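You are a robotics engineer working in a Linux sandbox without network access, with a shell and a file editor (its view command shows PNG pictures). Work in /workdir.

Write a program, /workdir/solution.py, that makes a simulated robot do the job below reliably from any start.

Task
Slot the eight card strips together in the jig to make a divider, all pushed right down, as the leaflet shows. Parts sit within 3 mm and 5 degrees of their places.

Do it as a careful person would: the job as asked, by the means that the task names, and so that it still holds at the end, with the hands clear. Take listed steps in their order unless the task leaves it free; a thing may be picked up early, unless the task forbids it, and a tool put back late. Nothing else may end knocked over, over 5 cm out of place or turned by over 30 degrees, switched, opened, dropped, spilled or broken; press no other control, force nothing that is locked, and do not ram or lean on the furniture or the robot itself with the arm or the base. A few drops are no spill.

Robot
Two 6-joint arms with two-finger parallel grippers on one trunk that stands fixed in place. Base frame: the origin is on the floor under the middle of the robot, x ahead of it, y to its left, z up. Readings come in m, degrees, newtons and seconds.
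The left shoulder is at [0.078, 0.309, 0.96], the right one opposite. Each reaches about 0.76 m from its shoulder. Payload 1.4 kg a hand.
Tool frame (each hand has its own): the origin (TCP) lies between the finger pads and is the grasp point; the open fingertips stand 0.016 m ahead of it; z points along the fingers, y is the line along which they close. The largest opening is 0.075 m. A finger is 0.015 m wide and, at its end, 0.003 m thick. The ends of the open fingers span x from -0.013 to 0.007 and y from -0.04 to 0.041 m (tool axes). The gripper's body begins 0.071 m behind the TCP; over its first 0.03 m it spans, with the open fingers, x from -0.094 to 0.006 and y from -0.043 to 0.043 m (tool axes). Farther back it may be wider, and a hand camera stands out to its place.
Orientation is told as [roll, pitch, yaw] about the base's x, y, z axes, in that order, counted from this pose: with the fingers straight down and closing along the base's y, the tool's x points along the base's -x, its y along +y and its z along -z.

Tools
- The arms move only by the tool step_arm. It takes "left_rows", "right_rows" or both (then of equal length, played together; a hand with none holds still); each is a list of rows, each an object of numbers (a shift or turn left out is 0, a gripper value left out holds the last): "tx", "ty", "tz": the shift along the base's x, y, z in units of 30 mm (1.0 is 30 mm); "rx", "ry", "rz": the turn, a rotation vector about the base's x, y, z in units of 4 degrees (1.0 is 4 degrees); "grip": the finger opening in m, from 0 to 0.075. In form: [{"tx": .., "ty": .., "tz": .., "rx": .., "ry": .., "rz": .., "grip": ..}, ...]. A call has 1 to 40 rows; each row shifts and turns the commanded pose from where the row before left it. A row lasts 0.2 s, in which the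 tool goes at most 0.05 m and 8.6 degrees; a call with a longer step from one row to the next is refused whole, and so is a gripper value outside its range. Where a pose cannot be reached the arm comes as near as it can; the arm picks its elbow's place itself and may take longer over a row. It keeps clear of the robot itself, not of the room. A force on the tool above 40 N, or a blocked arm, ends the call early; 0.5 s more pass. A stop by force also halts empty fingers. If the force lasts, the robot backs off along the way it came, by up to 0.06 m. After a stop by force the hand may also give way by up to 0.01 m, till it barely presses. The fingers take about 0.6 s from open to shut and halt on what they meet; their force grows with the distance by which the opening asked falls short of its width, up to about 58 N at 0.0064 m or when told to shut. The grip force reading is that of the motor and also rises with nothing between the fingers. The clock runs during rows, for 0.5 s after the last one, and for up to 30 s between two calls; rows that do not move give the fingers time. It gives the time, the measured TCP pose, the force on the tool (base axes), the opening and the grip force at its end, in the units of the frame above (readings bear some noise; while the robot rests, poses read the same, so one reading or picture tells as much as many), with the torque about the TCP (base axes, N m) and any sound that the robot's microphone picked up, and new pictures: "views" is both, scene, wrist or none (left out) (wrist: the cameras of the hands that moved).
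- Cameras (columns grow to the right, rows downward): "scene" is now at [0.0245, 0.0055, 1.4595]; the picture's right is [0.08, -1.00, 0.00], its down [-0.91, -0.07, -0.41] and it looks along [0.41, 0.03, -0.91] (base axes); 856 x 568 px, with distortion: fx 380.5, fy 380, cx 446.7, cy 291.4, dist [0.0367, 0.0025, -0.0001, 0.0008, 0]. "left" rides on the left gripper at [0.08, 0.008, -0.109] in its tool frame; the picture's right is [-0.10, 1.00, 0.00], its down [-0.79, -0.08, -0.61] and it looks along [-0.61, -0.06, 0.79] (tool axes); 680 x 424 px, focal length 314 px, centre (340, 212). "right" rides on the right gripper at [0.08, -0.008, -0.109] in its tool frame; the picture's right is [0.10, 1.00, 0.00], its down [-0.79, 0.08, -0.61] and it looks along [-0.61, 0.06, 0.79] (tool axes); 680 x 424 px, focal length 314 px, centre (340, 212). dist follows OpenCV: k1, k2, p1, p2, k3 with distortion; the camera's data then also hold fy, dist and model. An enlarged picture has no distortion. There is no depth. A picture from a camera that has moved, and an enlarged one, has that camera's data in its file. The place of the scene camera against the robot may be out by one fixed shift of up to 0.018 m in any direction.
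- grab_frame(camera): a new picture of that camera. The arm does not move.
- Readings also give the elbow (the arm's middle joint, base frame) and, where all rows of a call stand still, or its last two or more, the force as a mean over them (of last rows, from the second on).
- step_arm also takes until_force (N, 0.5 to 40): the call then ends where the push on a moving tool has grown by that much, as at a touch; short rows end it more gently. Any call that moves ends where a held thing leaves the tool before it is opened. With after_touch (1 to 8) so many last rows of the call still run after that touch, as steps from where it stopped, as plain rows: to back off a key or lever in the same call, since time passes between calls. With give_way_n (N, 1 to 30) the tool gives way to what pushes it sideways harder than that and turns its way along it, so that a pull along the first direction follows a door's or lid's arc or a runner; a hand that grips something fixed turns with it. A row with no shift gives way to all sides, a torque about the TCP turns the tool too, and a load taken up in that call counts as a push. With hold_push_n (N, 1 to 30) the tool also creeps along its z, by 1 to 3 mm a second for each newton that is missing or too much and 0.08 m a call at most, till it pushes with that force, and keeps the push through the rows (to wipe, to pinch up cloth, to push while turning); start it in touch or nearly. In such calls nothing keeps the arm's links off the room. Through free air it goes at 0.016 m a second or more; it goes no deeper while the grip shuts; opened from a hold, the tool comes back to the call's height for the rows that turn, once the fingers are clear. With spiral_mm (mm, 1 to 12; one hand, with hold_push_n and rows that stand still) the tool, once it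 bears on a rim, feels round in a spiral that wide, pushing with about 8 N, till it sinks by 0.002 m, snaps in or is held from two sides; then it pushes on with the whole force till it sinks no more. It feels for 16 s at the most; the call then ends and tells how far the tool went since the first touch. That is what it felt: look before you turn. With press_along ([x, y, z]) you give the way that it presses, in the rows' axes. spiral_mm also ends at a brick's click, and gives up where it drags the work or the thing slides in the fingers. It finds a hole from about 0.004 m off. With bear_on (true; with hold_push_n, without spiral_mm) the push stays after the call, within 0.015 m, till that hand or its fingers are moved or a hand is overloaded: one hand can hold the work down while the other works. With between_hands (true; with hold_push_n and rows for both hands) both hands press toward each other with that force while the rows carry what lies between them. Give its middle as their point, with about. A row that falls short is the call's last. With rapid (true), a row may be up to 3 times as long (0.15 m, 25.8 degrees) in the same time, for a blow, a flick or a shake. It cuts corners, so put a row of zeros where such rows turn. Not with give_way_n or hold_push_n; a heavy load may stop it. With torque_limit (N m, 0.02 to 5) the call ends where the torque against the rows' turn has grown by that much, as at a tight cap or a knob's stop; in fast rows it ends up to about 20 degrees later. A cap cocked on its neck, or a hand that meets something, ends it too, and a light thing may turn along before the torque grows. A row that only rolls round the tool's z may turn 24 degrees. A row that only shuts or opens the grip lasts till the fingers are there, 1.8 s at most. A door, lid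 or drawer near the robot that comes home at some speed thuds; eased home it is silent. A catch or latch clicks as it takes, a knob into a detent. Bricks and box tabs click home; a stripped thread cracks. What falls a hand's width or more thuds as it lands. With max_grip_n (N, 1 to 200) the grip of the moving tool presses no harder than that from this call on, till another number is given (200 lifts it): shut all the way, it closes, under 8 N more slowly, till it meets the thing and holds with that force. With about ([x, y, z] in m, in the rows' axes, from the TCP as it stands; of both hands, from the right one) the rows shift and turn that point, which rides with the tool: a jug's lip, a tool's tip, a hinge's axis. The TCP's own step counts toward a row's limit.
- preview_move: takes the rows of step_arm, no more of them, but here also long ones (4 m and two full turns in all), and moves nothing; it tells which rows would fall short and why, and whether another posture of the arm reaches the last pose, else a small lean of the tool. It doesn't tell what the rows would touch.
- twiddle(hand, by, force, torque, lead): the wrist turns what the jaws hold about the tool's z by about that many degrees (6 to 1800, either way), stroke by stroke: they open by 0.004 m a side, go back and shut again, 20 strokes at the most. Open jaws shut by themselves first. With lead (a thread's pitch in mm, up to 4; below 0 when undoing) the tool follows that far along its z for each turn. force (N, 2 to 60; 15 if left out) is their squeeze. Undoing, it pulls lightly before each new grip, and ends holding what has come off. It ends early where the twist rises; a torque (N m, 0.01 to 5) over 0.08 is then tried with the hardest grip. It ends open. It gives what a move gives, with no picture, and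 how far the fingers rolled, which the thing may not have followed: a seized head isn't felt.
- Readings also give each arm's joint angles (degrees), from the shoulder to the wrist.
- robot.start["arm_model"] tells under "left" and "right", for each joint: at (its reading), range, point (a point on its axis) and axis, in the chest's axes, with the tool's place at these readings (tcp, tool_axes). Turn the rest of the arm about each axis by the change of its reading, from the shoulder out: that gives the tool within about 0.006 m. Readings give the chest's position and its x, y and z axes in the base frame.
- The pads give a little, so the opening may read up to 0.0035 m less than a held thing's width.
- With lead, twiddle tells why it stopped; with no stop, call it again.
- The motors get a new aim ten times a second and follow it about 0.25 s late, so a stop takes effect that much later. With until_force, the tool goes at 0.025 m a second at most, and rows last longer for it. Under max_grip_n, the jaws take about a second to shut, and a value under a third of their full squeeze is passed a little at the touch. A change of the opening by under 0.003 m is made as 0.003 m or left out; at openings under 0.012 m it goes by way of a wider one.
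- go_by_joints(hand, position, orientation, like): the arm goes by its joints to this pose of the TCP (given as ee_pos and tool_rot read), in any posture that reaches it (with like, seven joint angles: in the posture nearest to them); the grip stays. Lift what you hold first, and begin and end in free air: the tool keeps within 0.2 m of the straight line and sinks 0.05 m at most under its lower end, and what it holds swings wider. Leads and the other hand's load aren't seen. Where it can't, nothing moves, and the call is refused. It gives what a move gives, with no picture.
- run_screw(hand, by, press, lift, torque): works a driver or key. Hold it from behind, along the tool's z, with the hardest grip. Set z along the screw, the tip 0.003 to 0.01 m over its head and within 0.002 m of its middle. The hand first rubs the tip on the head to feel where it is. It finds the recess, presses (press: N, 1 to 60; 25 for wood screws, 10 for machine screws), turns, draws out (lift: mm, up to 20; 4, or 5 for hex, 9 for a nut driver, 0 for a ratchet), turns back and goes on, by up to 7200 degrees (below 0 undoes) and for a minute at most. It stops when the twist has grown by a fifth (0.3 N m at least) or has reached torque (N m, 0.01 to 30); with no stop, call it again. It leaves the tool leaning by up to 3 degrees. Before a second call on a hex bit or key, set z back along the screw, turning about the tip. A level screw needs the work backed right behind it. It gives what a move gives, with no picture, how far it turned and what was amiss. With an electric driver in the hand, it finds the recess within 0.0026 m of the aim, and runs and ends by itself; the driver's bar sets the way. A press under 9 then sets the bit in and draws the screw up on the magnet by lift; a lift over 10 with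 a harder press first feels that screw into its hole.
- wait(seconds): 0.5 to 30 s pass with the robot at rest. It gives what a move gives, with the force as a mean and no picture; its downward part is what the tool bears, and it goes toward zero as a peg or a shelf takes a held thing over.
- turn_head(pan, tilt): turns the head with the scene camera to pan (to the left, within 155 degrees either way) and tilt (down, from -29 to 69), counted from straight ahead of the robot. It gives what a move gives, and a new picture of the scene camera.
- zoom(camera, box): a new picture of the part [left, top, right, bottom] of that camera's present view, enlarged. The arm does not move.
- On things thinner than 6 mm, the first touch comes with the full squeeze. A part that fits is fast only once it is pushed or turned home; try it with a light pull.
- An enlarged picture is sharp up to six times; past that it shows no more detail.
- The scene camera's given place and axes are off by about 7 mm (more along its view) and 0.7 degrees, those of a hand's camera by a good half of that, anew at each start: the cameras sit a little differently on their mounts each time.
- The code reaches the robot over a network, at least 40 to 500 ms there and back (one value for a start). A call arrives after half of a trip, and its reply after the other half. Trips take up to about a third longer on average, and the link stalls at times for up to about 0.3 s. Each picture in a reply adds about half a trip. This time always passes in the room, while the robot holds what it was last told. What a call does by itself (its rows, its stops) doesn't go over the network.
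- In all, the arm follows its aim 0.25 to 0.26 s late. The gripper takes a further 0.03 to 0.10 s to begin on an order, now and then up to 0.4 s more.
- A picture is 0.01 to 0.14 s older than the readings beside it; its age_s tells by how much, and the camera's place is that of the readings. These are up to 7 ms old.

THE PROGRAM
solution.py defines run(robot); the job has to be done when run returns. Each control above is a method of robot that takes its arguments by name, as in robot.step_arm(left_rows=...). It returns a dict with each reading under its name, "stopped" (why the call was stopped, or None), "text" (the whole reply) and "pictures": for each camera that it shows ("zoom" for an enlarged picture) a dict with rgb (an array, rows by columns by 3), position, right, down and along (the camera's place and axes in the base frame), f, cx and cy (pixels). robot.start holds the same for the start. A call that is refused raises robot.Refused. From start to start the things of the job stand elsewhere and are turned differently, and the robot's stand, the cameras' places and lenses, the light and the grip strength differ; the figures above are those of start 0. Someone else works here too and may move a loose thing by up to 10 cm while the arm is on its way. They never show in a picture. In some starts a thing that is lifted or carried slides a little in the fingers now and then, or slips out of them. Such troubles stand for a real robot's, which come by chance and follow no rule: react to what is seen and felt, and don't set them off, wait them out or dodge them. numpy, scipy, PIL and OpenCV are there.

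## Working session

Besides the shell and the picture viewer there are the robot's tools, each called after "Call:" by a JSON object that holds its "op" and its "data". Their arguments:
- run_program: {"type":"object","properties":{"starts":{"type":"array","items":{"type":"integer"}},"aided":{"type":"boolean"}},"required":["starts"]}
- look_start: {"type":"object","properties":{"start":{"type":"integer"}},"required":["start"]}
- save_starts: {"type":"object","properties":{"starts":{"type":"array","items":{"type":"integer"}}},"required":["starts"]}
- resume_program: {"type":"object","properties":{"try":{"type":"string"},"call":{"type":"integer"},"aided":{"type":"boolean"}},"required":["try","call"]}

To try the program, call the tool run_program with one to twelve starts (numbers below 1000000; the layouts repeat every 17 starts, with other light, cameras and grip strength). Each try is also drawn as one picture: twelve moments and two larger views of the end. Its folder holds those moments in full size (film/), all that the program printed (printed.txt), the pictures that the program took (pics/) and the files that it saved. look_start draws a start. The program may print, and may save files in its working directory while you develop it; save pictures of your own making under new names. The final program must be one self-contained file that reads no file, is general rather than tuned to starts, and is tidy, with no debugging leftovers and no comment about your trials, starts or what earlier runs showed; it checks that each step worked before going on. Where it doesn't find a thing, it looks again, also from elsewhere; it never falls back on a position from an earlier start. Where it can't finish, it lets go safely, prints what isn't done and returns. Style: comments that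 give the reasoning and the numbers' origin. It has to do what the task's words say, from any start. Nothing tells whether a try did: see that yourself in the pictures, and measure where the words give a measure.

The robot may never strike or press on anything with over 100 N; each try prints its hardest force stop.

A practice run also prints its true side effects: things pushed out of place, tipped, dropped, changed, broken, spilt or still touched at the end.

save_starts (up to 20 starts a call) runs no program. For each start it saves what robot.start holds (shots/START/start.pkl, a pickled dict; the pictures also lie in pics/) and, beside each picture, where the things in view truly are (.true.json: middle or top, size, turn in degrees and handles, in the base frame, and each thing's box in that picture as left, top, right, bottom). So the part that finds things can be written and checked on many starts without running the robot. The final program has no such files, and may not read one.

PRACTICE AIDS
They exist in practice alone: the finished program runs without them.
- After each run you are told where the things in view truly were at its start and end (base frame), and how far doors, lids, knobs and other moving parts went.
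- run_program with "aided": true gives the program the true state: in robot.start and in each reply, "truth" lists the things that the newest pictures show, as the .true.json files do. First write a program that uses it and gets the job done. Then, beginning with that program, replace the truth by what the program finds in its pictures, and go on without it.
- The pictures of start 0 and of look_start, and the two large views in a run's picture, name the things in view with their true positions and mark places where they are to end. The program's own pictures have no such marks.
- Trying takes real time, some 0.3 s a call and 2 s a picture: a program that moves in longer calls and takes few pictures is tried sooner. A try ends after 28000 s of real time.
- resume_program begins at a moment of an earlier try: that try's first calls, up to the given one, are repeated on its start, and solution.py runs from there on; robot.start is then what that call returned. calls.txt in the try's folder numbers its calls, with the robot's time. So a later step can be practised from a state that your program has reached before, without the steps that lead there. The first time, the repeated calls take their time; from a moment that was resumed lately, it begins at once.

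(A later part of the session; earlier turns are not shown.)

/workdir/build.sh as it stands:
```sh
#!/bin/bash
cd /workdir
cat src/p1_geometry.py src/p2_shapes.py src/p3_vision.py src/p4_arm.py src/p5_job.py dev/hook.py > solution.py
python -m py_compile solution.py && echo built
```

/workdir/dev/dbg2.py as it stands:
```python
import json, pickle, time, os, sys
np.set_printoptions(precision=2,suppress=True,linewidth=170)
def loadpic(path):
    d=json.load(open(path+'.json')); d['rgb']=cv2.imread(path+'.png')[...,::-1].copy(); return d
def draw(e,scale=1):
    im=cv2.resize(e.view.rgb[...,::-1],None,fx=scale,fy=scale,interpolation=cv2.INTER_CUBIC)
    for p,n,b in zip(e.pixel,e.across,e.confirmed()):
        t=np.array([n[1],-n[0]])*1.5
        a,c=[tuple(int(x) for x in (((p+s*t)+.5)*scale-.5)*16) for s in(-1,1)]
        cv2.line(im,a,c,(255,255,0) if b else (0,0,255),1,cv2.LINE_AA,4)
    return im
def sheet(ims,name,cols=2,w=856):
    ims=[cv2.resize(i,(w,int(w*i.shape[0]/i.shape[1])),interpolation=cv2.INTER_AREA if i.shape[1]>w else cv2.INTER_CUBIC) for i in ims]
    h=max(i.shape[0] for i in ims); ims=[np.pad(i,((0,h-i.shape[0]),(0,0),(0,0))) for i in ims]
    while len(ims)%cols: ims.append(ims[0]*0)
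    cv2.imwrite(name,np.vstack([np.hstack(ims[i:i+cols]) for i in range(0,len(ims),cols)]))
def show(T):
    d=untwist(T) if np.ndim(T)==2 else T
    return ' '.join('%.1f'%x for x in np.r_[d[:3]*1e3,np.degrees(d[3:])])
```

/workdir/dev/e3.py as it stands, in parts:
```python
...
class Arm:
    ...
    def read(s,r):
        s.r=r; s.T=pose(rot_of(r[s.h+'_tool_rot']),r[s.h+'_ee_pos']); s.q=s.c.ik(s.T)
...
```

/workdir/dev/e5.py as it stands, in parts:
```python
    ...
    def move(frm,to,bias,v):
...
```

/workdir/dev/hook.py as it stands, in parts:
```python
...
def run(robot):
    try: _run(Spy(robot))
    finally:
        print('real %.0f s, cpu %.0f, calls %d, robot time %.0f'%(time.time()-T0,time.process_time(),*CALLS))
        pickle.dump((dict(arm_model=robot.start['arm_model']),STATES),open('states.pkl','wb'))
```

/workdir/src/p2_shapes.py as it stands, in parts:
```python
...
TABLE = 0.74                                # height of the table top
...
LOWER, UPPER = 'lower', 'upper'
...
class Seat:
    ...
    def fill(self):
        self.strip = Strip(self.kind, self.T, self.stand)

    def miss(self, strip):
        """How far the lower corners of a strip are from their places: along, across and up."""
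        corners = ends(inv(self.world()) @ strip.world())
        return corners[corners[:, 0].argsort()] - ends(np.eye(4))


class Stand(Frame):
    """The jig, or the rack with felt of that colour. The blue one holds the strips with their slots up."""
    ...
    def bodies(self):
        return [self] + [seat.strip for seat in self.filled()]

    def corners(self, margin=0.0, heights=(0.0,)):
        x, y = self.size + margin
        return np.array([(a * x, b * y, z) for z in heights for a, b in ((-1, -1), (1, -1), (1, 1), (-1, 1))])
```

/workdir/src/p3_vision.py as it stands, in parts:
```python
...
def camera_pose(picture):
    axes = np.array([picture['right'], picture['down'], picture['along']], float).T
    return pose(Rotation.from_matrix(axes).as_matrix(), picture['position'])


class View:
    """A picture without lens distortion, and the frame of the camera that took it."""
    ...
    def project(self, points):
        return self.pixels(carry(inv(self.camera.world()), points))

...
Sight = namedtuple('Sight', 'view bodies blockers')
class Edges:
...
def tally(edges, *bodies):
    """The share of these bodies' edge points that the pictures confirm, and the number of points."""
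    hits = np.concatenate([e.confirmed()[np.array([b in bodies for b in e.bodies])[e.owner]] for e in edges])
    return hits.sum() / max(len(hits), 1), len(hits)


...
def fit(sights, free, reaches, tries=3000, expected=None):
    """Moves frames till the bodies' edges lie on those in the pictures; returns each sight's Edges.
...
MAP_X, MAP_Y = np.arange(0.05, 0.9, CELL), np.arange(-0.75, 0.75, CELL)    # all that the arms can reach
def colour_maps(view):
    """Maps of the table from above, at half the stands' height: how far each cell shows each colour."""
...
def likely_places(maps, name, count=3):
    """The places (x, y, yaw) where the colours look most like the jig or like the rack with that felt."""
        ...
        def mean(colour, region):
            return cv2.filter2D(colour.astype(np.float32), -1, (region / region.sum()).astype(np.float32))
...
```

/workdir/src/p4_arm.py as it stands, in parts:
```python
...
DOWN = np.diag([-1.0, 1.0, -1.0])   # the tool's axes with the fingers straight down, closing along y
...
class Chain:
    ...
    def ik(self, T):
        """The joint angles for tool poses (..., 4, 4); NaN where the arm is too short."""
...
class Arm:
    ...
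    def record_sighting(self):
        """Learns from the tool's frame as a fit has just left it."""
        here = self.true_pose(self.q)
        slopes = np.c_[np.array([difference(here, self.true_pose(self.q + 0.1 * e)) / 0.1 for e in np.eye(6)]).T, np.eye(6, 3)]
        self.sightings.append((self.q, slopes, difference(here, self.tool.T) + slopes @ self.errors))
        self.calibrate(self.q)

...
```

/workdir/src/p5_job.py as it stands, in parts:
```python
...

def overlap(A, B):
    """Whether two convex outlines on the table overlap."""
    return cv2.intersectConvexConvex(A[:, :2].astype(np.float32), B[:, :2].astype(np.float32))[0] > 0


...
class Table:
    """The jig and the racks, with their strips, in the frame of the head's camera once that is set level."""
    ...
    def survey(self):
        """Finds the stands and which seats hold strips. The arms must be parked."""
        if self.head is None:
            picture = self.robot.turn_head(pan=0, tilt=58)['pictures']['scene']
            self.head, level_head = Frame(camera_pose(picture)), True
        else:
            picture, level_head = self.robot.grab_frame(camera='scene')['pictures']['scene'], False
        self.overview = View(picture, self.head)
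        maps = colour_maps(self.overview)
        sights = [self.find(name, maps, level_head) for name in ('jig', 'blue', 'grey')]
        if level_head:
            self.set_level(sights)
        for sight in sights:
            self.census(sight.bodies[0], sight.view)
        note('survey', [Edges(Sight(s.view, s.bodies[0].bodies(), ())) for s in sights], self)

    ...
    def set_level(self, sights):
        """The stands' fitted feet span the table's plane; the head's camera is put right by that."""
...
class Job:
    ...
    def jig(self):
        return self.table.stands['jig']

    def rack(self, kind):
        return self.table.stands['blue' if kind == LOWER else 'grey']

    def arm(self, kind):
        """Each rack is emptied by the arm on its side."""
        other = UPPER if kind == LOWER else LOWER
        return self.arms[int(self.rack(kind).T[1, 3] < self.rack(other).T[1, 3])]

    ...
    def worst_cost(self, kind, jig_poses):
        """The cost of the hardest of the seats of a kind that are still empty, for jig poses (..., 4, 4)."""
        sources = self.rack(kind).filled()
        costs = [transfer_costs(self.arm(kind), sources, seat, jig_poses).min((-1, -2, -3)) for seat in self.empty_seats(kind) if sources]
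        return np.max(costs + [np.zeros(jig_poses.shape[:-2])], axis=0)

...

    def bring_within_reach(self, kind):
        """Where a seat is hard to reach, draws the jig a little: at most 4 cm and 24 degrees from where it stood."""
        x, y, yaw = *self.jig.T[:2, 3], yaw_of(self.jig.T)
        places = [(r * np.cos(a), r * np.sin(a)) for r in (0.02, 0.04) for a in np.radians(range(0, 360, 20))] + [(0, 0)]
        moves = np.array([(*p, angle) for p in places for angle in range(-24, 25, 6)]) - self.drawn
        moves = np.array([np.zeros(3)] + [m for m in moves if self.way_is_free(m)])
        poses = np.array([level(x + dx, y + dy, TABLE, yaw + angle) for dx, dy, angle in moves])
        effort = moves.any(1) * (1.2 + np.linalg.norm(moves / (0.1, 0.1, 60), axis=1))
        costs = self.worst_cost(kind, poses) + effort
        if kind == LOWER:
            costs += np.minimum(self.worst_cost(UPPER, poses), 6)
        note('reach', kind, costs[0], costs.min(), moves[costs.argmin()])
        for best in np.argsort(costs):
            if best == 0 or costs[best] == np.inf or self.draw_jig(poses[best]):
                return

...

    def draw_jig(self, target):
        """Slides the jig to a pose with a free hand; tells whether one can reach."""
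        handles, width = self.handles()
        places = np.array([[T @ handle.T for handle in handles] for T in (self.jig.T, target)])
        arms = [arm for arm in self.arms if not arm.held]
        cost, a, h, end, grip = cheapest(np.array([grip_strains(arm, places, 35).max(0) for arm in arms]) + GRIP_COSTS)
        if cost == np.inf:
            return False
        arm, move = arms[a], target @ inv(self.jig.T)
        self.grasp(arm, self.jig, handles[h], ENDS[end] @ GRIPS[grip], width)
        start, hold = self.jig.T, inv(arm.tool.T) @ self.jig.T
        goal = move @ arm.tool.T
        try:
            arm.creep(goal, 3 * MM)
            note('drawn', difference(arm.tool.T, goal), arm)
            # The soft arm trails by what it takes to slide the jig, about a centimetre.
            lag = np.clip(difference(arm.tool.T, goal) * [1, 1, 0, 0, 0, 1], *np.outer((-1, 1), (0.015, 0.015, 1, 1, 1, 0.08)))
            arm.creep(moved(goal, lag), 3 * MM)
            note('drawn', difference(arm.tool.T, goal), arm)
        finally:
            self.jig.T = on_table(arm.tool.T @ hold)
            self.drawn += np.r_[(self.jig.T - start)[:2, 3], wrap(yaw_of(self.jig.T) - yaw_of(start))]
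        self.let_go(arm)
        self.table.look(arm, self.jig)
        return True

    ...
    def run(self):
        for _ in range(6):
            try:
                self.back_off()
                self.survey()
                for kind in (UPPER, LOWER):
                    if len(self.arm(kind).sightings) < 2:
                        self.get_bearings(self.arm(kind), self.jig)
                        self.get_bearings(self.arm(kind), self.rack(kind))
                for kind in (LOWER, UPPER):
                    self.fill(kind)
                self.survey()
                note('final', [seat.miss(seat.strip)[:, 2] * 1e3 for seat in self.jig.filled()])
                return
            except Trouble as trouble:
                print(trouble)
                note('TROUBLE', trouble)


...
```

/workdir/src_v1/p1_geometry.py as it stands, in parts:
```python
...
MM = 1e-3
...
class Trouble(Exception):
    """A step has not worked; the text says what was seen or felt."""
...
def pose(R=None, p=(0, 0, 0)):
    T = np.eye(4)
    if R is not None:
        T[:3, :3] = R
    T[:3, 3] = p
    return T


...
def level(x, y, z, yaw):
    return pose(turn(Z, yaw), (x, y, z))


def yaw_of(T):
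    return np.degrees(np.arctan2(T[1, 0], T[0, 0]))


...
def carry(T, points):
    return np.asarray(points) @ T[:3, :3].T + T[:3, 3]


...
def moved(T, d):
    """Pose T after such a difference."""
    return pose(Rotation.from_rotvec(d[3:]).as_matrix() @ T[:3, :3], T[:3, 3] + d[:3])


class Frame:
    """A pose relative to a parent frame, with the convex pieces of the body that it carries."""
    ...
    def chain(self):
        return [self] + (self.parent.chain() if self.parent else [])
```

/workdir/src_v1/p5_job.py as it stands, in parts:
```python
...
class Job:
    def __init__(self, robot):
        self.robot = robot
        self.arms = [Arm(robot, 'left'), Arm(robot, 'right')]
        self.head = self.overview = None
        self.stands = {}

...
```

```bash
cd /workdir; sed -n 1,30p dev/t_reach.py; cat > dev/lib.py <<'EOF'
import os
def note(*a): pass
for _p in ('p1_geometry','p2_shapes','p3_vision','p4_arm','p5_job'):
    exec(compile(open('/workdir/src/%s.py'%_p).read(),'/workdir/src/%s.py'%_p,'exec'))
exec(open('/workdir/dev/dbg2.py').read())
EOF
cat > dev/t_lay.py <<'EOF'
exec(open('dev/lib.py').read())
L={}
for k in range(17):
    st=pickle.load(open(f'shots/{k}/start.pkl','rb')); pic=st['pictures']['scene']
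    v=View(pic,Frame(camera_pose(pic))); maps=colour_maps(v); out={}
    for name in('jig','blue','grey'):
        x,y,yaw=likely_places(maps,name,1)[0]; res=[]
        for q in(0,90):
            s=Stand(name,level(x,y,TABLE,yaw+q))
            if name!='jig':
                for t in s.seats: t.fill()
            e=fit([Sight(v,s.bodies(),())],{s:(15,15,10,.3,.3,6)},(20,8,4)); res.append((tally(e,*s.bodies())[0],s.T))
        sh,T=max(res,key=lambda r:r[0]); out[name]=(round(T[0,3],3),round(T[1,3],3),round(yaw_of(T)),round(sh,2))
    tr=json.load(open(f'shots/{k}/pics/000_scene.true.json'))
    for t in tr:
        n={'divider jig':'jig','blue strip rack':'blue','grey strip rack':'grey'}.get(t['name'])
        if n: out[n]=(*t['centre'][:2],t['yaw']+(90 if n!='jig' else 0),9)
    L[k]={n:[float(x) for x in v] for n,v in out.items()}; print(k,L[k])
json.dump(L,open('dev/layouts.json','w'))
EOF
python dev/t_lay.py
```

```text
import pickle,sys,json,os
sys.path.insert(0,'dev')
from kin import *
from base import rot_of,R0
s=pickle.load(open('shots/1/start.pkl','rb'))
C={h:Chain(s['arm_model'][h],np.array(s['chest position'])) for h in('left','right')}
LAY={}
for k in range(17):
    f=f'shots/{k}/pics/000_scene.true.json'
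    if os.path.exists(f):
        t={x['name']:x for x in json.load(open(f))['things']}
        LAY[k]=[(*t[n]['centre'][:2],t[n]['yaw']+o) for n,o in(('divider jig',0),('blue strip rack',90),('grey strip rack',90))]
def margin(c,T):
    q=c.ik(T); lo=c.lo.copy(); lo[2]=28
    m=np.minimum(q-lo,c.hi-q).min(-1); return np.nan_to_num(m,nan=-99)
def ok(c,S,lean,gx,up):
    best=-99;bf=0
    for flip in(0,180):
        G=pose(turn([0,0,1],flip))@pose(turn([0,1,0],-lean)@R0,[gx,0,0.05])
        m=min(margin(c,pose(None,[0,0,dz])@S@G) for dz in up)
        if m>best: best=m;bf=flip
    return best
def need(h,Ss,up):
    for lean in range(0,70,5):
        for l in(lean,-lean):
            if ok(C[h],Ss,l,0,up)>3: return l
    return 99
if __name__=='__main__':
  for k,(j,b,g) in LAY.items():
    J=pose(turn([0,0,1],j[2]),[j[0],j[1],0.752])Traceback (most recent call last):
  File "/workdir/dev/t_lay.py", line 14, in <module>
    tr=json.load(open(f'shots/{k}/pics/000_scene.true.json'))
                 ~~~~^^^^^^^^^^^^^^^^^^^^^^^^^^^^^^^^^^^^^^^
FileNotFoundError: [Errno 2] No such file or directory: 'shots/0/pics/000_scene.true.json'
```

```bash
cd /workdir; python - <<'EOF'
s=open('dev/t_lay.py').read()
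s=s.replace("tr=json.load(open(f'shots/{k}/pics/000_scene.true.json'))","f=f'shots/{k}/pics/000_scene.true.json'; tr=json.load(open(f))['things'] if os.path.exists(f) else []")
open('dev/t_lay.py','w').write(s)
EOF
python dev/t_lay.py
cat > dev/t_mock.py <<'EOF'
exec(open('dev/lib.py').read())
L=json.load(open('dev/layouts.json'))
class Mock:
    def __init__(s,k):
        s.start=pickle.load(open(f'shots/{k}/start.pkl','rb')); s.state={x:y for x,y in s.start.items() if x!='pictures'}; s.t=0; s.low=[]; s.job=None; s.minm=99
    def step_arm(s,**k):
        (key,rows),=k.items(); n=key[:-5]; st=s.state; arm=s.job.arms[n=='right']
        T=pose(Rotation.from_euler('xyz',st[n+'_tool_rot'],degrees=True).as_matrix()@DOWN,st[n+'_ee_pos'])
        assert len(rows)<=40
        for r in rows:
            d=np.array([r.get(x,0) for x in('tx','ty','tz','rx','ry','rz')])*np.r_[[.03]*3,[np.radians(4)]*3]
            assert np.linalg.norm(d[:3])<=.05 and np.linalg.norm(d[3:])<=np.radians(8.6)
            T=moved(T,d); s.t+=.2
            q=arm.chain.ik(T); s.minm=min(s.minm,np.nan_to_num(np.minimum(q-arm.chain.lo+[0,0,20,0,0,0],arm.chain.hi-q).min(),nan=-99))
            if 'grip' in r: st[n+'_grip_width']=r['grip'] or (0.0011 if s.width<.01 else .022)
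        st[n+'_ee_pos']=T[:3,3]; st[n+'_tool_rot']=Rotation.from_matrix(T[:3,:3]@DOWN.T).as_euler('xyz',degrees=True); s.t+=.8
        return dict(st,stopped=None)
tally=lambda *a:(1,1)
def survey(self):
    if self.stands: return
    for n,(x,y,a,_) in LAY.items():
        st=self.stands[n]=Stand(n,level(x,y,TABLE,a))
        if n!='jig':
            for t in st.seats: t.fill()
def look(self,arm,stand,loose=(),far=False): arm.record_sighting(); self.robot.t+=.7; self.robot.looks+=1
Table.survey=survey; Table.look=look
_g=Job.grasp
def g(self,arm,stand,handle,grip,width): self.table.robot.width=width; _g(self,arm,stand,handle,grip,width)
Job.grasp=g
def note(w,*a):
    if w=='plan': OUT.append('%s%d%s(%.1f)'%(a[0][0],a[5],'+'*a[7],a[1]))
    if w=='reach' and a[3].any(): OUT.append('MOVE[%.1f>%.1f %.0f %.0f %.0f]'%(a[1],a[2],*a[3]*[1e3,1e3,1]))
    if w=='TROUBLE': OUT.append('TROUBLE')
rng=np.random.default_rng(int(sys.argv[2]) if len(sys.argv)>2 else 0)
for k in range(17):
    LAY={n:list(v) for n,v in L[str(k)].items()}; OUT=[]
    for n in LAY:
        LAY[n][0]+=rng.normal()*float(sys.argv[1]); LAY[n][1]+=rng.normal()*float(sys.argv[1])
    m=Mock(k); m.looks=0; m.job=Job(m); t=time.process_time(); m.job.run()
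    print(k,' '.join(OUT),'| t%.0f looks %d minmargin %.1f cpu %.1f'%(m.t,m.looks,m.minm,time.process_time()-t))
EOF
python dev/t_mock.py 0
```

```text
0 {'jig': [0.455, -0.036, 19.0, 0.83], 'blue': [0.571, 0.222, -2.0, 0.84], 'grey': [0.551, -0.33, 9.0, 0.74]}
1 {'jig': [0.443, -0.035, 86.0, 9.0], 'blue': [0.388, 0.249, 4.0, 9.0], 'grey': [0.474, -0.307, -23.0, 9.0]}
2 {'jig': [0.393, -0.027, 91.0, 9.0], 'blue': [0.365, 0.214, 5.0, 9.0], 'grey': [0.369, -0.343, -26.0, 9.0]}
3 {'jig': [0.445, -0.014, 98.0, 0.83], 'blue': [0.515, 0.274, 2.0, 0.91], 'grey': [0.477, -0.258, 4.0, 0.76]}
4 {'jig': [0.498, 0.002, 75.0, 9.0], 'blue': [0.487, 0.299, 31.0, 9.0], 'grey': [0.462, -0.264, -1.0, 9.0]}
5 {'jig': [0.369, -0.027, -88.0, 9.0], 'blue': [0.482, 0.253, -11.0, 9.0], 'grey': [0.497, -0.322, 9.0, 9.0]}
6 {'jig': [0.4, -0.067, -20.0, 9.0], 'blue': [0.38, 0.212, -3.0, 9.0], 'grey': [0.408, -0.338, -8.0, 9.0]}
7 {'jig': [0.509, 0.102, 78.0, 9.0], 'blue': [0.523, 0.355, 2.0, 9.0], 'grey': [0.567, -0.176, 14.0, 9.0]}
8 {'jig': [0.475, 0.025, 38.0, 9.0], 'blue': [0.562, 0.31, -4.0, 9.0], 'grey': [0.519, -0.287, 21.0, 9.0]}
9 {'jig': [0.499, 0.008, -96.0, 9.0], 'blue': [0.395, 0.292, 8.0, 9.0], 'grey': [0.472, -0.24, -4.0, 9.0]}
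10 {'jig': [0.496, 0.108, 171.0, 9.0], 'blue': [0.504, 0.36, 9.0, 9.0], 'grey': [0.448, -0.205, -14.0, 9.0]}
11 {'jig': [0.454, 0.055, -173.0, 9.0], 'blue': [0.449, 0.352, -32.0, 9.0], 'grey': [0.434, -0.211, 16.0, 9.0]}
12 {'jig': [0.521, -0.052, 150.0, 9.0], 'blue': [0.546, 0.21, 0.0, 9.0], 'grey': [0.544, -0.373, -2.0, 9.0]}
13 {'jig': [0.343, 0.043, 126.0, 0.86], 'blue': [0.369, 0.32, 3.0, 0.66], 'grey': [0.384, -0.283, 12.0, 0.59]}
14 {'jig': [0.519, -0.083, 16.0, 0.8], 'blue': [0.497, 0.207, -2.0, 0.83], 'grey': [0.552, -0.376, -2.0, 0.85]}
15 {'jig': [0.421, -0.06, 31.0, 9.0], 'blue': [0.446, 0.21, 0.0, 9.0], 'grey': [0.387, -0.356, -7.0, 9.0]}
16 {'jig': [0.555, -0.089, -21.0, 9.0], 'blue': [0.531, 0.209, 4.0, 9.0], 'grey': [0.574, -0.363, -11.0, 9.0]}
0 MOVE[inf>2.8 -40 0 -24] l20(0.7) l10(0.2) l10(0.2) l15(0.4) u10(0.3) u5(0.1) u5(0.1) u10(0.2) | t396 looks 55 minmargin 4.8 cpu 0.6
1 MOVE[3.1>2.0 -38 14 24] l10(0.2) l5(0.1) l0(0.0) l0(0.0) u5(0.1) u0(0.0) u0(0.0) u0(0.0) | t417 looks 55 minmargin 5.6 cpu 0.7
2 l15(0.5) l5(0.1) l0(0.1) l0(0.1) u5(0.1) u0(0.1) u0(0.1) u0(0.1) | t384 looks 52 minmargin 3.1 cpu 0.6
3 l25(1.1) l10(0.2) l0(0.1) l0(0.0) u15(0.4) u10(0.2) u5(0.1) u0(0.0) | t362 looks 52 minmargin 2.3 cpu 0.7
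4 MOVE[inf>3.9 -38 14 24] l25(1.1) l10(0.3) l0(0.1) l0(0.1) u25(1.0) u15(0.4) u10(0.2) u5(0.1) | t428 looks 55 minmargin 4.2 cpu 0.6
5 l10(0.2) l0(0.1) l0(0.0) l0(0.0) u0(0.1) u0(0.1) u0(0.0) u0(0.0) | t366 looks 52 minmargin 4.8 cpu 0.6
6 l20(0.7) l10(0.2) l5(0.1) l0(0.0) u0(0.1) u0(0.0) u0(0.0) u0(0.0) | t382 looks 52 minmargin 4.5 cpu 0.9
7 MOVE[inf>5.1 -31 -26 24] l20(0.8) l5(0.1) l0(0.1) l0(0.1) u40(2.6) u30(1.5) u25(1.0) u15(0.4) | t399 looks 55 minmargin 5.1 cpu 0.6
the right arm cannot reach both the rack and the seat
the right arm cannot reach both the rack and the seat
the right arm cannot reach both the rack and the seat
the right arm cannot reach both the rack and the seat
the right arm cannot reach both the rack and the seat
the right arm cannot reach both the rack and the seat
8 MOVE[inf>8.2 -31 26 -18] l15(0.5) l5(0.1) l10(0.3) l10(0.2) u0(inf) TROUBLE u0(inf) TROUBLE u0(inf) TROUBLE u0(inf) TROUBLE u0(inf) TROUBLE u0(inf) TROUBLE | t230 looks 31 minmargin 5.3 cpu 0.5
9 MOVE[inf>3.5 -40 0 18] l25(1.1) l10(0.2) l0(0.1) l0(0.0) u20(0.7) u15(0.4) u10(0.2) u5(0.1) | t423 looks 55 minmargin 3.3 cpu 0.6
10 MOVE[6.2>3.2 -31 -26 -24] l0(0.0) l0(0.0) l0(0.0) l0(0.0) u30(1.5) u25(1.0) u20(0.7) u20(0.7) | t403 looks 55 minmargin 3.7 cpu 0.7
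11 MOVE[6.5>2.8 -40 0 -24] l0(0.1) l0(0.1) l0(0.1) l0(0.1) u20(1.0) u15(0.4) u5(0.1) u5(0.1) | t416 looks 55 minmargin 4.7 cpu 0.6
12 MOVE[2.9>2.7 -40 0 -12] l20(0.6) l20(0.6) l20(0.6) l20(0.7) u15(0.4) u10(0.2) u5(0.0) u5(0.0) | t401 looks 55 minmargin 4.0 cpu 0.6
13 l0(0.0) l0(0.0) l0(0.0) l0(0.0) u5(0.1) u0(0.0) u0(0.0) u0(0.0) | t379 looks 52 minmargin 6.8 cpu 0.9
14 MOVE[inf>5.9 -38 14 -24] l40(2.6) l30(1.5) l20(0.7) l15(0.4) u30(1.6) u10(0.3) u5(0.1) u10(0.2) | t419 looks 55 minmargin 6.8 cpu 0.6
15 MOVE[inf>2.8 -31 26 -24] l20(0.8) l5(0.1) l0(0.1) l0(0.1) u10(0.3) u0(0.1) u0(0.1) u0(0.1) | t418 looks 55 minmargin 4.5 cpu 0.6
16 MOVE[8.0>4.2 -31 26 -18] l30(1.4) l30(1.4) l30(1.5) l30(1.5) u25(1.0) u20(0.7) u10(0.2) u15(0.4) | t406 looks 55 minmargin 6.8 cpu 0.7/workdir/src/p4_arm.py:221: RuntimeWarning: divide by zero encountered in scalar divide
  gain = 1.0 if self.adrift else min(0.4, 1.5 * MM / np.linalg.norm(miss[:3]))
```

```bash
cd /workdir; cat > dev/t_edge.py <<'EOF'
exec(open('dev/lib.py').read())
L=json.load(open('dev/layouts.json')); ims=[]
for k in range(17):
    st=pickle.load(open(f'shots/{k}/start.pkl','rb')); pic=st['pictures']['scene']
    v=View(pic,Frame(camera_pose(pic))); maps=colour_maps(v)
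    x,y,a,_=L[str(k)]['jig']; near=carry(level(x,y,TABLE,a),Stand('jig',np.eye(4)).corners())[:,0]
    row=(maps['table']+maps['wood']+maps['green'])[:,abs(MAP_Y-y)<.3].clip(0,1).mean(1)
    i=np.searchsorted(MAP_X,x); 
    while i>0 and row[i-1]>.35: i-=1
    f=f'shots/{k}/pics/000_scene.true.json'; tr=json.load(open(f))['things'] if os.path.exists(f) else []
    lf=[t for t in tr if 'leaflet' in t['name']]
    print(k,'jig x %.3f near %.3f far %.3f edge %.3f'%(x,near.min(),near.max(),MAP_X[i]),[(t['centre'],t['size'],t['yaw']) for t in lf])
    X_,Y_=np.meshgrid(MAP_X[::-1],MAP_Y[::-1],indexing='ij'); px=v.project(np.stack([X_,Y_,np.full(X_.shape,TABLE)],-1)).astype(np.float32)
    ims.append(cv2.remap(v.rgb[...,::-1].copy(),px,None,cv2.INTER_LINEAR))
sheet(ims,'view/tops.jpg',4,400)
EOF
python dev/t_edge.py
```

```text
0 jig x 0.455 near 0.312 far 0.598 edge 0.280 []
1 jig x 0.443 near 0.328 far 0.558 edge 0.220 []
2 jig x 0.393 near 0.284 far 0.502 edge 0.180 [([0.654, 0.021, 0.873], [0.42, 0.193, 0.265], -89.0)]
3 jig x 0.445 near 0.323 far 0.567 edge 0.225 []
4 jig x 0.498 near 0.365 far 0.631 edge 0.225 []
5 jig x 0.369 near 0.258 far 0.480 edge 0.250 []
6 jig x 0.400 near 0.256 far 0.544 edge 0.245 []
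7 jig x 0.509 near 0.380 far 0.638 edge 0.320 []
8 jig x 0.475 near 0.319 far 0.631 edge 0.285 []
9 jig x 0.499 near 0.380 far 0.618 edge 0.235 []
10 jig x 0.496 near 0.367 far 0.625 edge 0.300 []
11 jig x 0.454 near 0.328 far 0.580 edge 0.225 []
12 jig x 0.521 near 0.369 far 0.673 edge 0.305 []
13 jig x 0.343 near 0.189 far 0.497 edge 0.175 []
14 jig x 0.519 near 0.380 far 0.658 edge 0.305 []
15 jig x 0.421 near 0.268 far 0.574 edge 0.230 []
16 jig x 0.555 near 0.410 far 0.700 edge 0.315 []
```

View /workdir/view/tops.jpg

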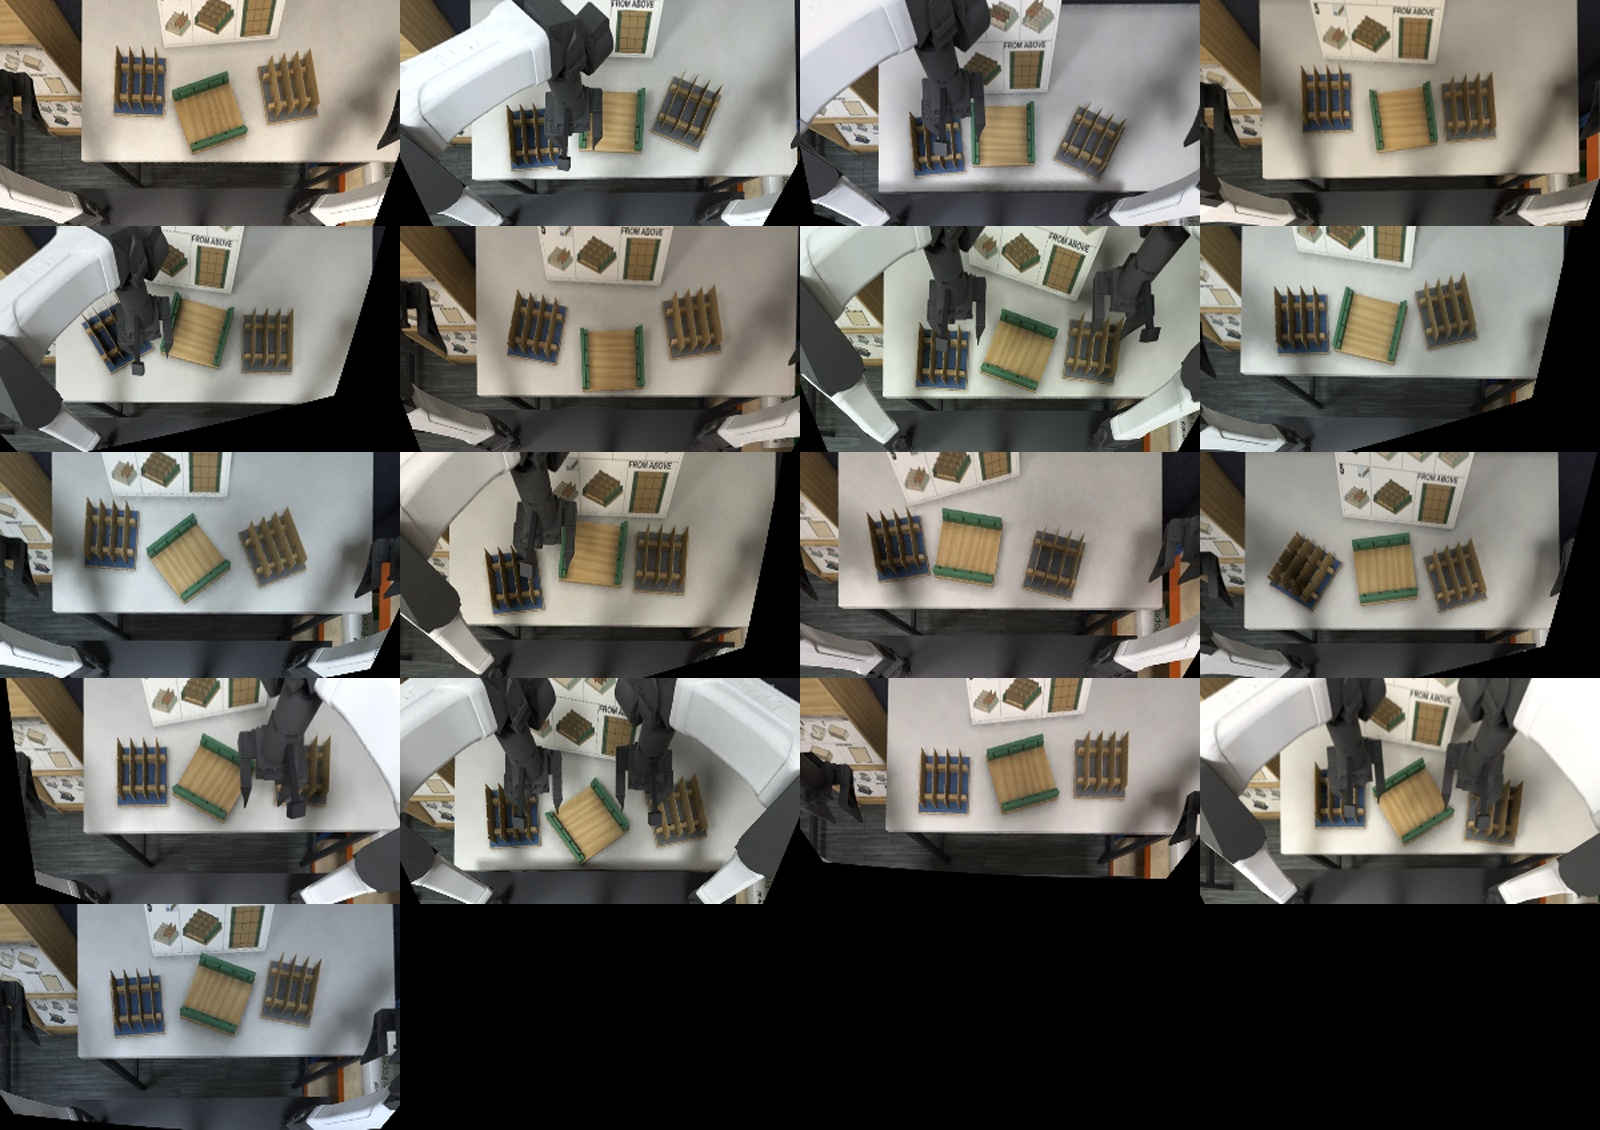

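```bash
cd /workdir; python - <<'EOF'
p='src/p5_job.py'; s=open(p).read()
i=s.index('    def bring_within_reach(self, kind):'); j=s.index('    def draw_jig(self, target):')
s=s[:i]+'''    def jig_pose(self, move):
        return level(*self.jig.T[:2, 3] + move[:2], TABLE, yaw_of(self.jig.T) + move[2])

    def free_moves(self):
        """The moves (x, y, yaw) of the jig on which it stays on the table, keeps clear of the racks and comes
        no nearer to the leaflet behind it than it has stood."""
        def outline(move):
            return carry(self.jig_pose(move), self.jig.corners(0.004))
        racks = [carry(rack.T, rack.corners(0.004)) for rack in map(self.rack, (LOWER, UPPER))]
        xs = np.r_[outline(np.zeros(3))[:, 0], outline(-self.drawn)[:, 0]]
        front, back = min(self.table.front - 0.02, xs.min()), xs.max() + 0.003

        def is_free(corners):
            return front <= corners[:, 0].min() and corners[:, 0].max() < back and not any(overlap(corners, r) for r in racks)
        return np.array([np.zeros(3)] + [m for m in JIG_MOVES - self.drawn if all(is_free(outline(m * part)) for part in (1, 0.6, 0.3))])

    def bring_within_reach(self, kind):
        """Draws the jig nearer or round, if that makes the hardest seats easier by more than it costs."""
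        def costs(poses):
            return self.worst_cost(kind, poses) + (np.minimum(self.worst_cost(UPPER, poses), 8) if kind == LOWER else 0)
        if costs(self.jig.T) < 2.5:
            return
        moves = self.free_moves()
        poses = np.array([self.jig_pose(move) for move in moves])
        total = costs(poses) + 2 * moves.any(1) + np.linalg.norm(moves / (0.1, 0.1, 60), axis=1) + 2 * out_of_place(moves + self.drawn)
        note('reach', kind, total[0], total.min(), moves[total.argmin()])
        for best in np.argsort(total):
            if best == 0 or total[best] == np.inf or self.draw_jig(poses[best]):
                return

    def return_jig(self):
        """Slides the jig back towards its place, if it had to be drawn far."""
        if out_of_place(self.drawn):
            moves = self.free_moves()
            moves = moves[~out_of_place(1.1 * (moves + self.drawn))]
            note('reach', 'back', 0, 0, self.drawn)
            if not any(self.draw_jig(self.jig_pose(m)) for m in sorted(moves, key=lambda m: np.linalg.norm(m / (0.1, 0.1, 60)))):
                raise Trouble('the jig cannot be slid back to its place')

'''+s[j:]
s=s.replace('''def overlap(A, B):''','''# The jig may be drawn by these (x, y, yaw) from where it stood. It is to end within 5 cm and 30 degrees.
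JIG_MOVES = np.array([(r * np.cos(a), r * np.sin(a), yaw) for r in (0.018, 0.036, 0.056, 0.076) for a in np.radians(range(0, 360, 20))
                      for yaw in (-46, -38, -30, -22, -11, 0, 11, 22, 30, 38, 46)])


def out_of_place(moves):
    return (np.linalg.norm(moves[..., :2], axis=-1) > 0.044) | (abs(moves[..., 2]) > 26)


def overlap(A, B):''')
s=s.replace('''        self.head = self.overview = None
''','''        self.head = self.overview = self.front = None
''')
s=s.replace('''            self.set_level(sights)
''','''            self.set_level(sights)
        self.front = front_edge(maps, self.stands['jig'].T)
''')
s=s.replace('''                    self.fill(kind)
                self.survey()
''','''                    self.fill(kind)
                self.return_jig()
                self.survey()
''')
open(p,'w').write(s)
p='src/p3_vision.py'; s=open(p).read()
s+='''

def front_edge(maps, T):
    """The x of the table's edge before a place on it. The maps lie 25 mm higher, where it shows 1 cm nearer."""
    covered = (maps['table'] + maps['wood'] + maps['green'])[:, abs(MAP_Y - T[1, 3]) < 0.3].clip(0, 1).mean(1)
    return MAP_X[(covered < 0.35) & (MAP_X < T[0, 3] - 0.08)].max(initial=MAP_X[0]) + 0.01
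'''
open(p,'w').write(s)
p='src/p4_arm.py'; s=open(p).read()
s=s.replace("min(0.4, 1.5 * MM / np.linalg.norm(miss[:3]))","1.5 * MM / max(np.linalg.norm(miss[:3]), 4 * MM)")
open(p,'w').write(s)
p='dev/t_mock.py'; s=open(p).read()
s=s.replace("    if self.stands: return\n","    if self.stands: return\n    self.front=[.28,.22,.18,.225,.225,.25,.245,.32,.285,.235,.3,.225,.305,.175,.305,.23,.315][k]+.01\n")
open(p,'w').write(s)
EOF
python dev/t_mock.py 0; python dev/t_mock.py 0.02 1 | grep -v "^the"
```

```text
0 MOVE[inf>3.7 -34 12 -22] l20(0.7) l10(0.2) l10(0.2) l15(0.4) u15(0.5) u5(0.1) u5(0.1) u10(0.2) | t396 looks 55 minmargin 5.2 cpu 0.6
1 MOVE[3.1>3.0 -36 0 22] l15(0.4) l5(0.1) l0(0.0) l0(0.0) u5(0.1) u0(0.0) u0(0.0) u0(0.0) | t417 looks 55 minmargin 3.8 cpu 0.5
2 l15(0.5) l5(0.1) l0(0.1) l0(0.1) u5(0.1) u0(0.1) u0(0.1) u0(0.1) | t384 looks 52 minmargin 3.1 cpu 0.4
3 l25(1.1) l10(0.2) l0(0.1) l0(0.0) u15(0.4) u10(0.2) u5(0.1) u0(0.0) | t362 looks 52 minmargin 2.3 cpu 0.4
4 MOVE[inf>5.1 -36 0 22] l30(1.6) l15(0.5) l0(0.1) l0(0.1) u25(1.1) u15(0.4) u5(0.1) u5(0.1) | t428 looks 55 minmargin 2.2 cpu 0.6
5 l10(0.2) l0(0.1) l0(0.0) l0(0.0) u0(0.1) u0(0.1) u0(0.0) u0(0.0) | t366 looks 52 minmargin 4.8 cpu 0.4
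6 l20(0.7) l10(0.2) l5(0.1) l0(0.0) u0(0.1) u0(0.0) u0(0.0) u0(0.0) | t382 looks 52 minmargin 4.5 cpu 0.4
7 MOVE[inf>6.5 -34 -12 46] l10(0.2) l0(0.1) l0(0.0) l0(0.0) u30(1.4) u30(1.4) u25(1.0) u25(1.0) MOVE[0.0>0.0 -34 -12 46] | t437 looks 58 minmargin 3.1 cpu 0.6
8 MOVE[inf>5.7 -71 -26 -38] l10(0.2) l5(0.1) l10(0.2) l10(0.2) u15(0.5) u5(0.1) u0(0.1) u5(0.1) MOVE[0.0>0.0 -71 -26 -38] | t438 looks 58 minmargin 5.3 cpu 0.7
9 MOVE[inf>4.6 -34 12 22] l25(1.1) l10(0.2) l0(0.0) l0(0.0) u25(1.0) u15(0.4) u10(0.2) u10(0.2) | t427 looks 55 minmargin 3.5 cpu 0.5
10 MOVE[8.2>4.5 -28 -23 -22] l0(0.0) l0(0.0) l0(0.0) l0(0.0) u35(2.0) u25(1.0) u25(1.0) u20(0.7) | t404 looks 55 minmargin 3.1 cpu 0.5
11 MOVE[8.5>3.6 -34 12 -22] l0(0.1) l0(0.1) l0(0.1) l0(0.1) u25(1.0) u15(0.5) u10(0.2) u5(0.1) | t418 looks 55 minmargin 6.6 cpu 0.5
12 l30(1.4) l30(1.4) l25(1.0) l25(1.0) u30(1.5) u20(0.7) u10(0.2) u5(0.1) | t364 looks 52 minmargin 4.0 cpu 0.9
13 l0(0.0) l0(0.0) l0(0.0) l0(0.0) u5(0.1) u0(0.0) u0(0.0) u0(0.0) | t379 looks 52 minmargin 6.8 cpu 0.4
14 MOVE[inf>6.3 -71 26 -38] l25(1.0) l15(0.4) l10(0.2) l10(0.2) u10(0.3) u5(0.1) u5(0.1) u10(0.2) MOVE[0.0>0.0 -71 26 -38] | t439 looks 58 minmargin 6.8 cpu 0.6
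15 MOVE[inf>4.0 -28 23 -22] l25(1.1) l5(0.2) l0(0.1) l0(0.1) u10(0.3) u0(0.1) u0(0.1) u0(0.1) | t419 looks 55 minmargin 4.9 cpu 0.6
16 MOVE[8.0>5.2 -36 0 -22] l35(2.0) l35(2.0) l30(1.5) l35(2.0) u20(0.7) u15(0.4) u10(0.2) u15(0.4) | t410 looks 55 minmargin 6.8 cpu 0.9
0 MOVE[13.1>5.4 -28 -23 -46] l15(0.4) l15(0.4) l15(0.4) l15(0.6) u10(0.2) u10(0.2) u10(0.2) u15(0.4) MOVE[0.0>0.0 -28 -23 -46] | t439 looks 58 minmargin 6.8 cpu 0.5
1 l35(2.1) l10(0.3) l0(0.1) l0(0.1) u15(0.4) u5(0.1) u0(0.1) u0(0.1) | t379 looks 52 minmargin 5.8 cpu 0.5
2 l10(0.3) l0(0.1) l0(0.1) l0(0.1) u5(0.1) u0(0.1) u0(0.1) u0(0.1) | t382 looks 52 minmargin 3.1 cpu 0.4
3 l20(1.0) l10(0.2) l0(0.1) l0(0.0) u10(0.2) u5(0.1) u0(0.0) u0(0.0) | t358 looks 52 minmargin 3.6 cpu 0.4
4 MOVE[inf>3.5 -28 23 22] l20(0.7) l5(0.1) l0(0.1) l0(0.1) u10(0.2) u5(0.1) u0(0.0) u0(0.0) | t405 looks 55 minmargin 3.5 cpu 0.5
5 l25(1.1) l10(0.2) l0(0.1) l0(0.1) u5(0.1) u0(0.0) u0(0.0) u0(0.0) | t366 looks 52 minmargin 3.5 cpu 0.4
6 l25(1.1) l15(0.4) l10(0.2) l5(0.1) u0(0.1) u0(0.1) u0(0.0) u0(0.0) | t385 looks 52 minmargin 6.8 cpu 0.4
7 MOVE[inf>5.9 -34 -12 22] l20(0.8) l5(0.1) l0(0.1) l0(0.1) u40(2.6) u30(1.5) u20(0.7) u15(0.4) | t400 looks 55 minmargin 2.5 cpu 0.8
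8 MOVE[inf>6.0 -71 -26 -46] l10(0.2) l10(0.2) l10(0.2) l10(0.2) u20(0.7) u10(0.2) u0(0.1) u5(0.1) MOVE[0.0>0.0 -71 -26 -46] | t441 looks 58 minmargin 2.7 cpu 0.6
9 MOVE[inf>5.1 -28 23 22] l30(1.6) l20(0.7) l5(0.1) l0(0.0) u25(1.0) u20(0.7) u15(0.4) u10(0.2) | t433 looks 55 minmargin 3.2 cpu 0.5
10 MOVE[8.2>7.6 -38 -66 0] l10(0.2) l5(0.1) l0(0.0) l0(0.0) u40(2.6) u25(1.1) u15(0.4) u5(0.1) MOVE[0.0>0.0 -38 -66 0] | t436 looks 58 minmargin 5.2 cpu 0.7
11 MOVE[8.3>3.6 -34 -12 -22] l0(0.1) l0(0.1) l0(0.1) l0(0.1) u25(1.1) u15(0.4) u10(0.2) u5(0.1) | t418 looks 55 minmargin 4.6 cpu 0.5
12 l25(1.0) l25(1.0) l20(0.6) l20(0.6) u30(1.5) u20(0.7) u10(0.2) u10(0.2) | t360 looks 52 minmargin 4.0 cpu 0.4
13 l0(0.0) l0(0.0) l0(0.0) l0(0.0) u5(0.1) u0(0.0) u0(0.0) u0(0.0) | t382 looks 52 minmargin 6.8 cpu 0.4
14 MOVE[inf>6.3 -76 0 -46] l25(1.0) l20(0.7) l15(0.4) l15(0.4) u10(0.2) u10(0.2) u10(0.2) u10(0.2) MOVE[0.0>0.0 -76 0 -46] | t448 looks 58 minmargin 5.9 cpu 0.6
15 MOVE[inf>4.5 -34 12 -22] l30(1.6) l10(0.3) l0(0.1) l0(0.1) u10(0.4) u0(0.1) u0(0.1) u0(0.1) | t419 looks 55 minmargin 3.0 cpu 0.6
16 MOVE[7.5>5.1 -34 12 -22] l35(2.0) l30(1.4) l30(1.5) l30(1.5) u20(0.7) u15(0.4) u10(0.2) u10(0.2) | t412 looks 55 minmargin 6.8 cpu 0.5
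```

```bash
cd /workdir; ./build.sh
```

```text
built
```

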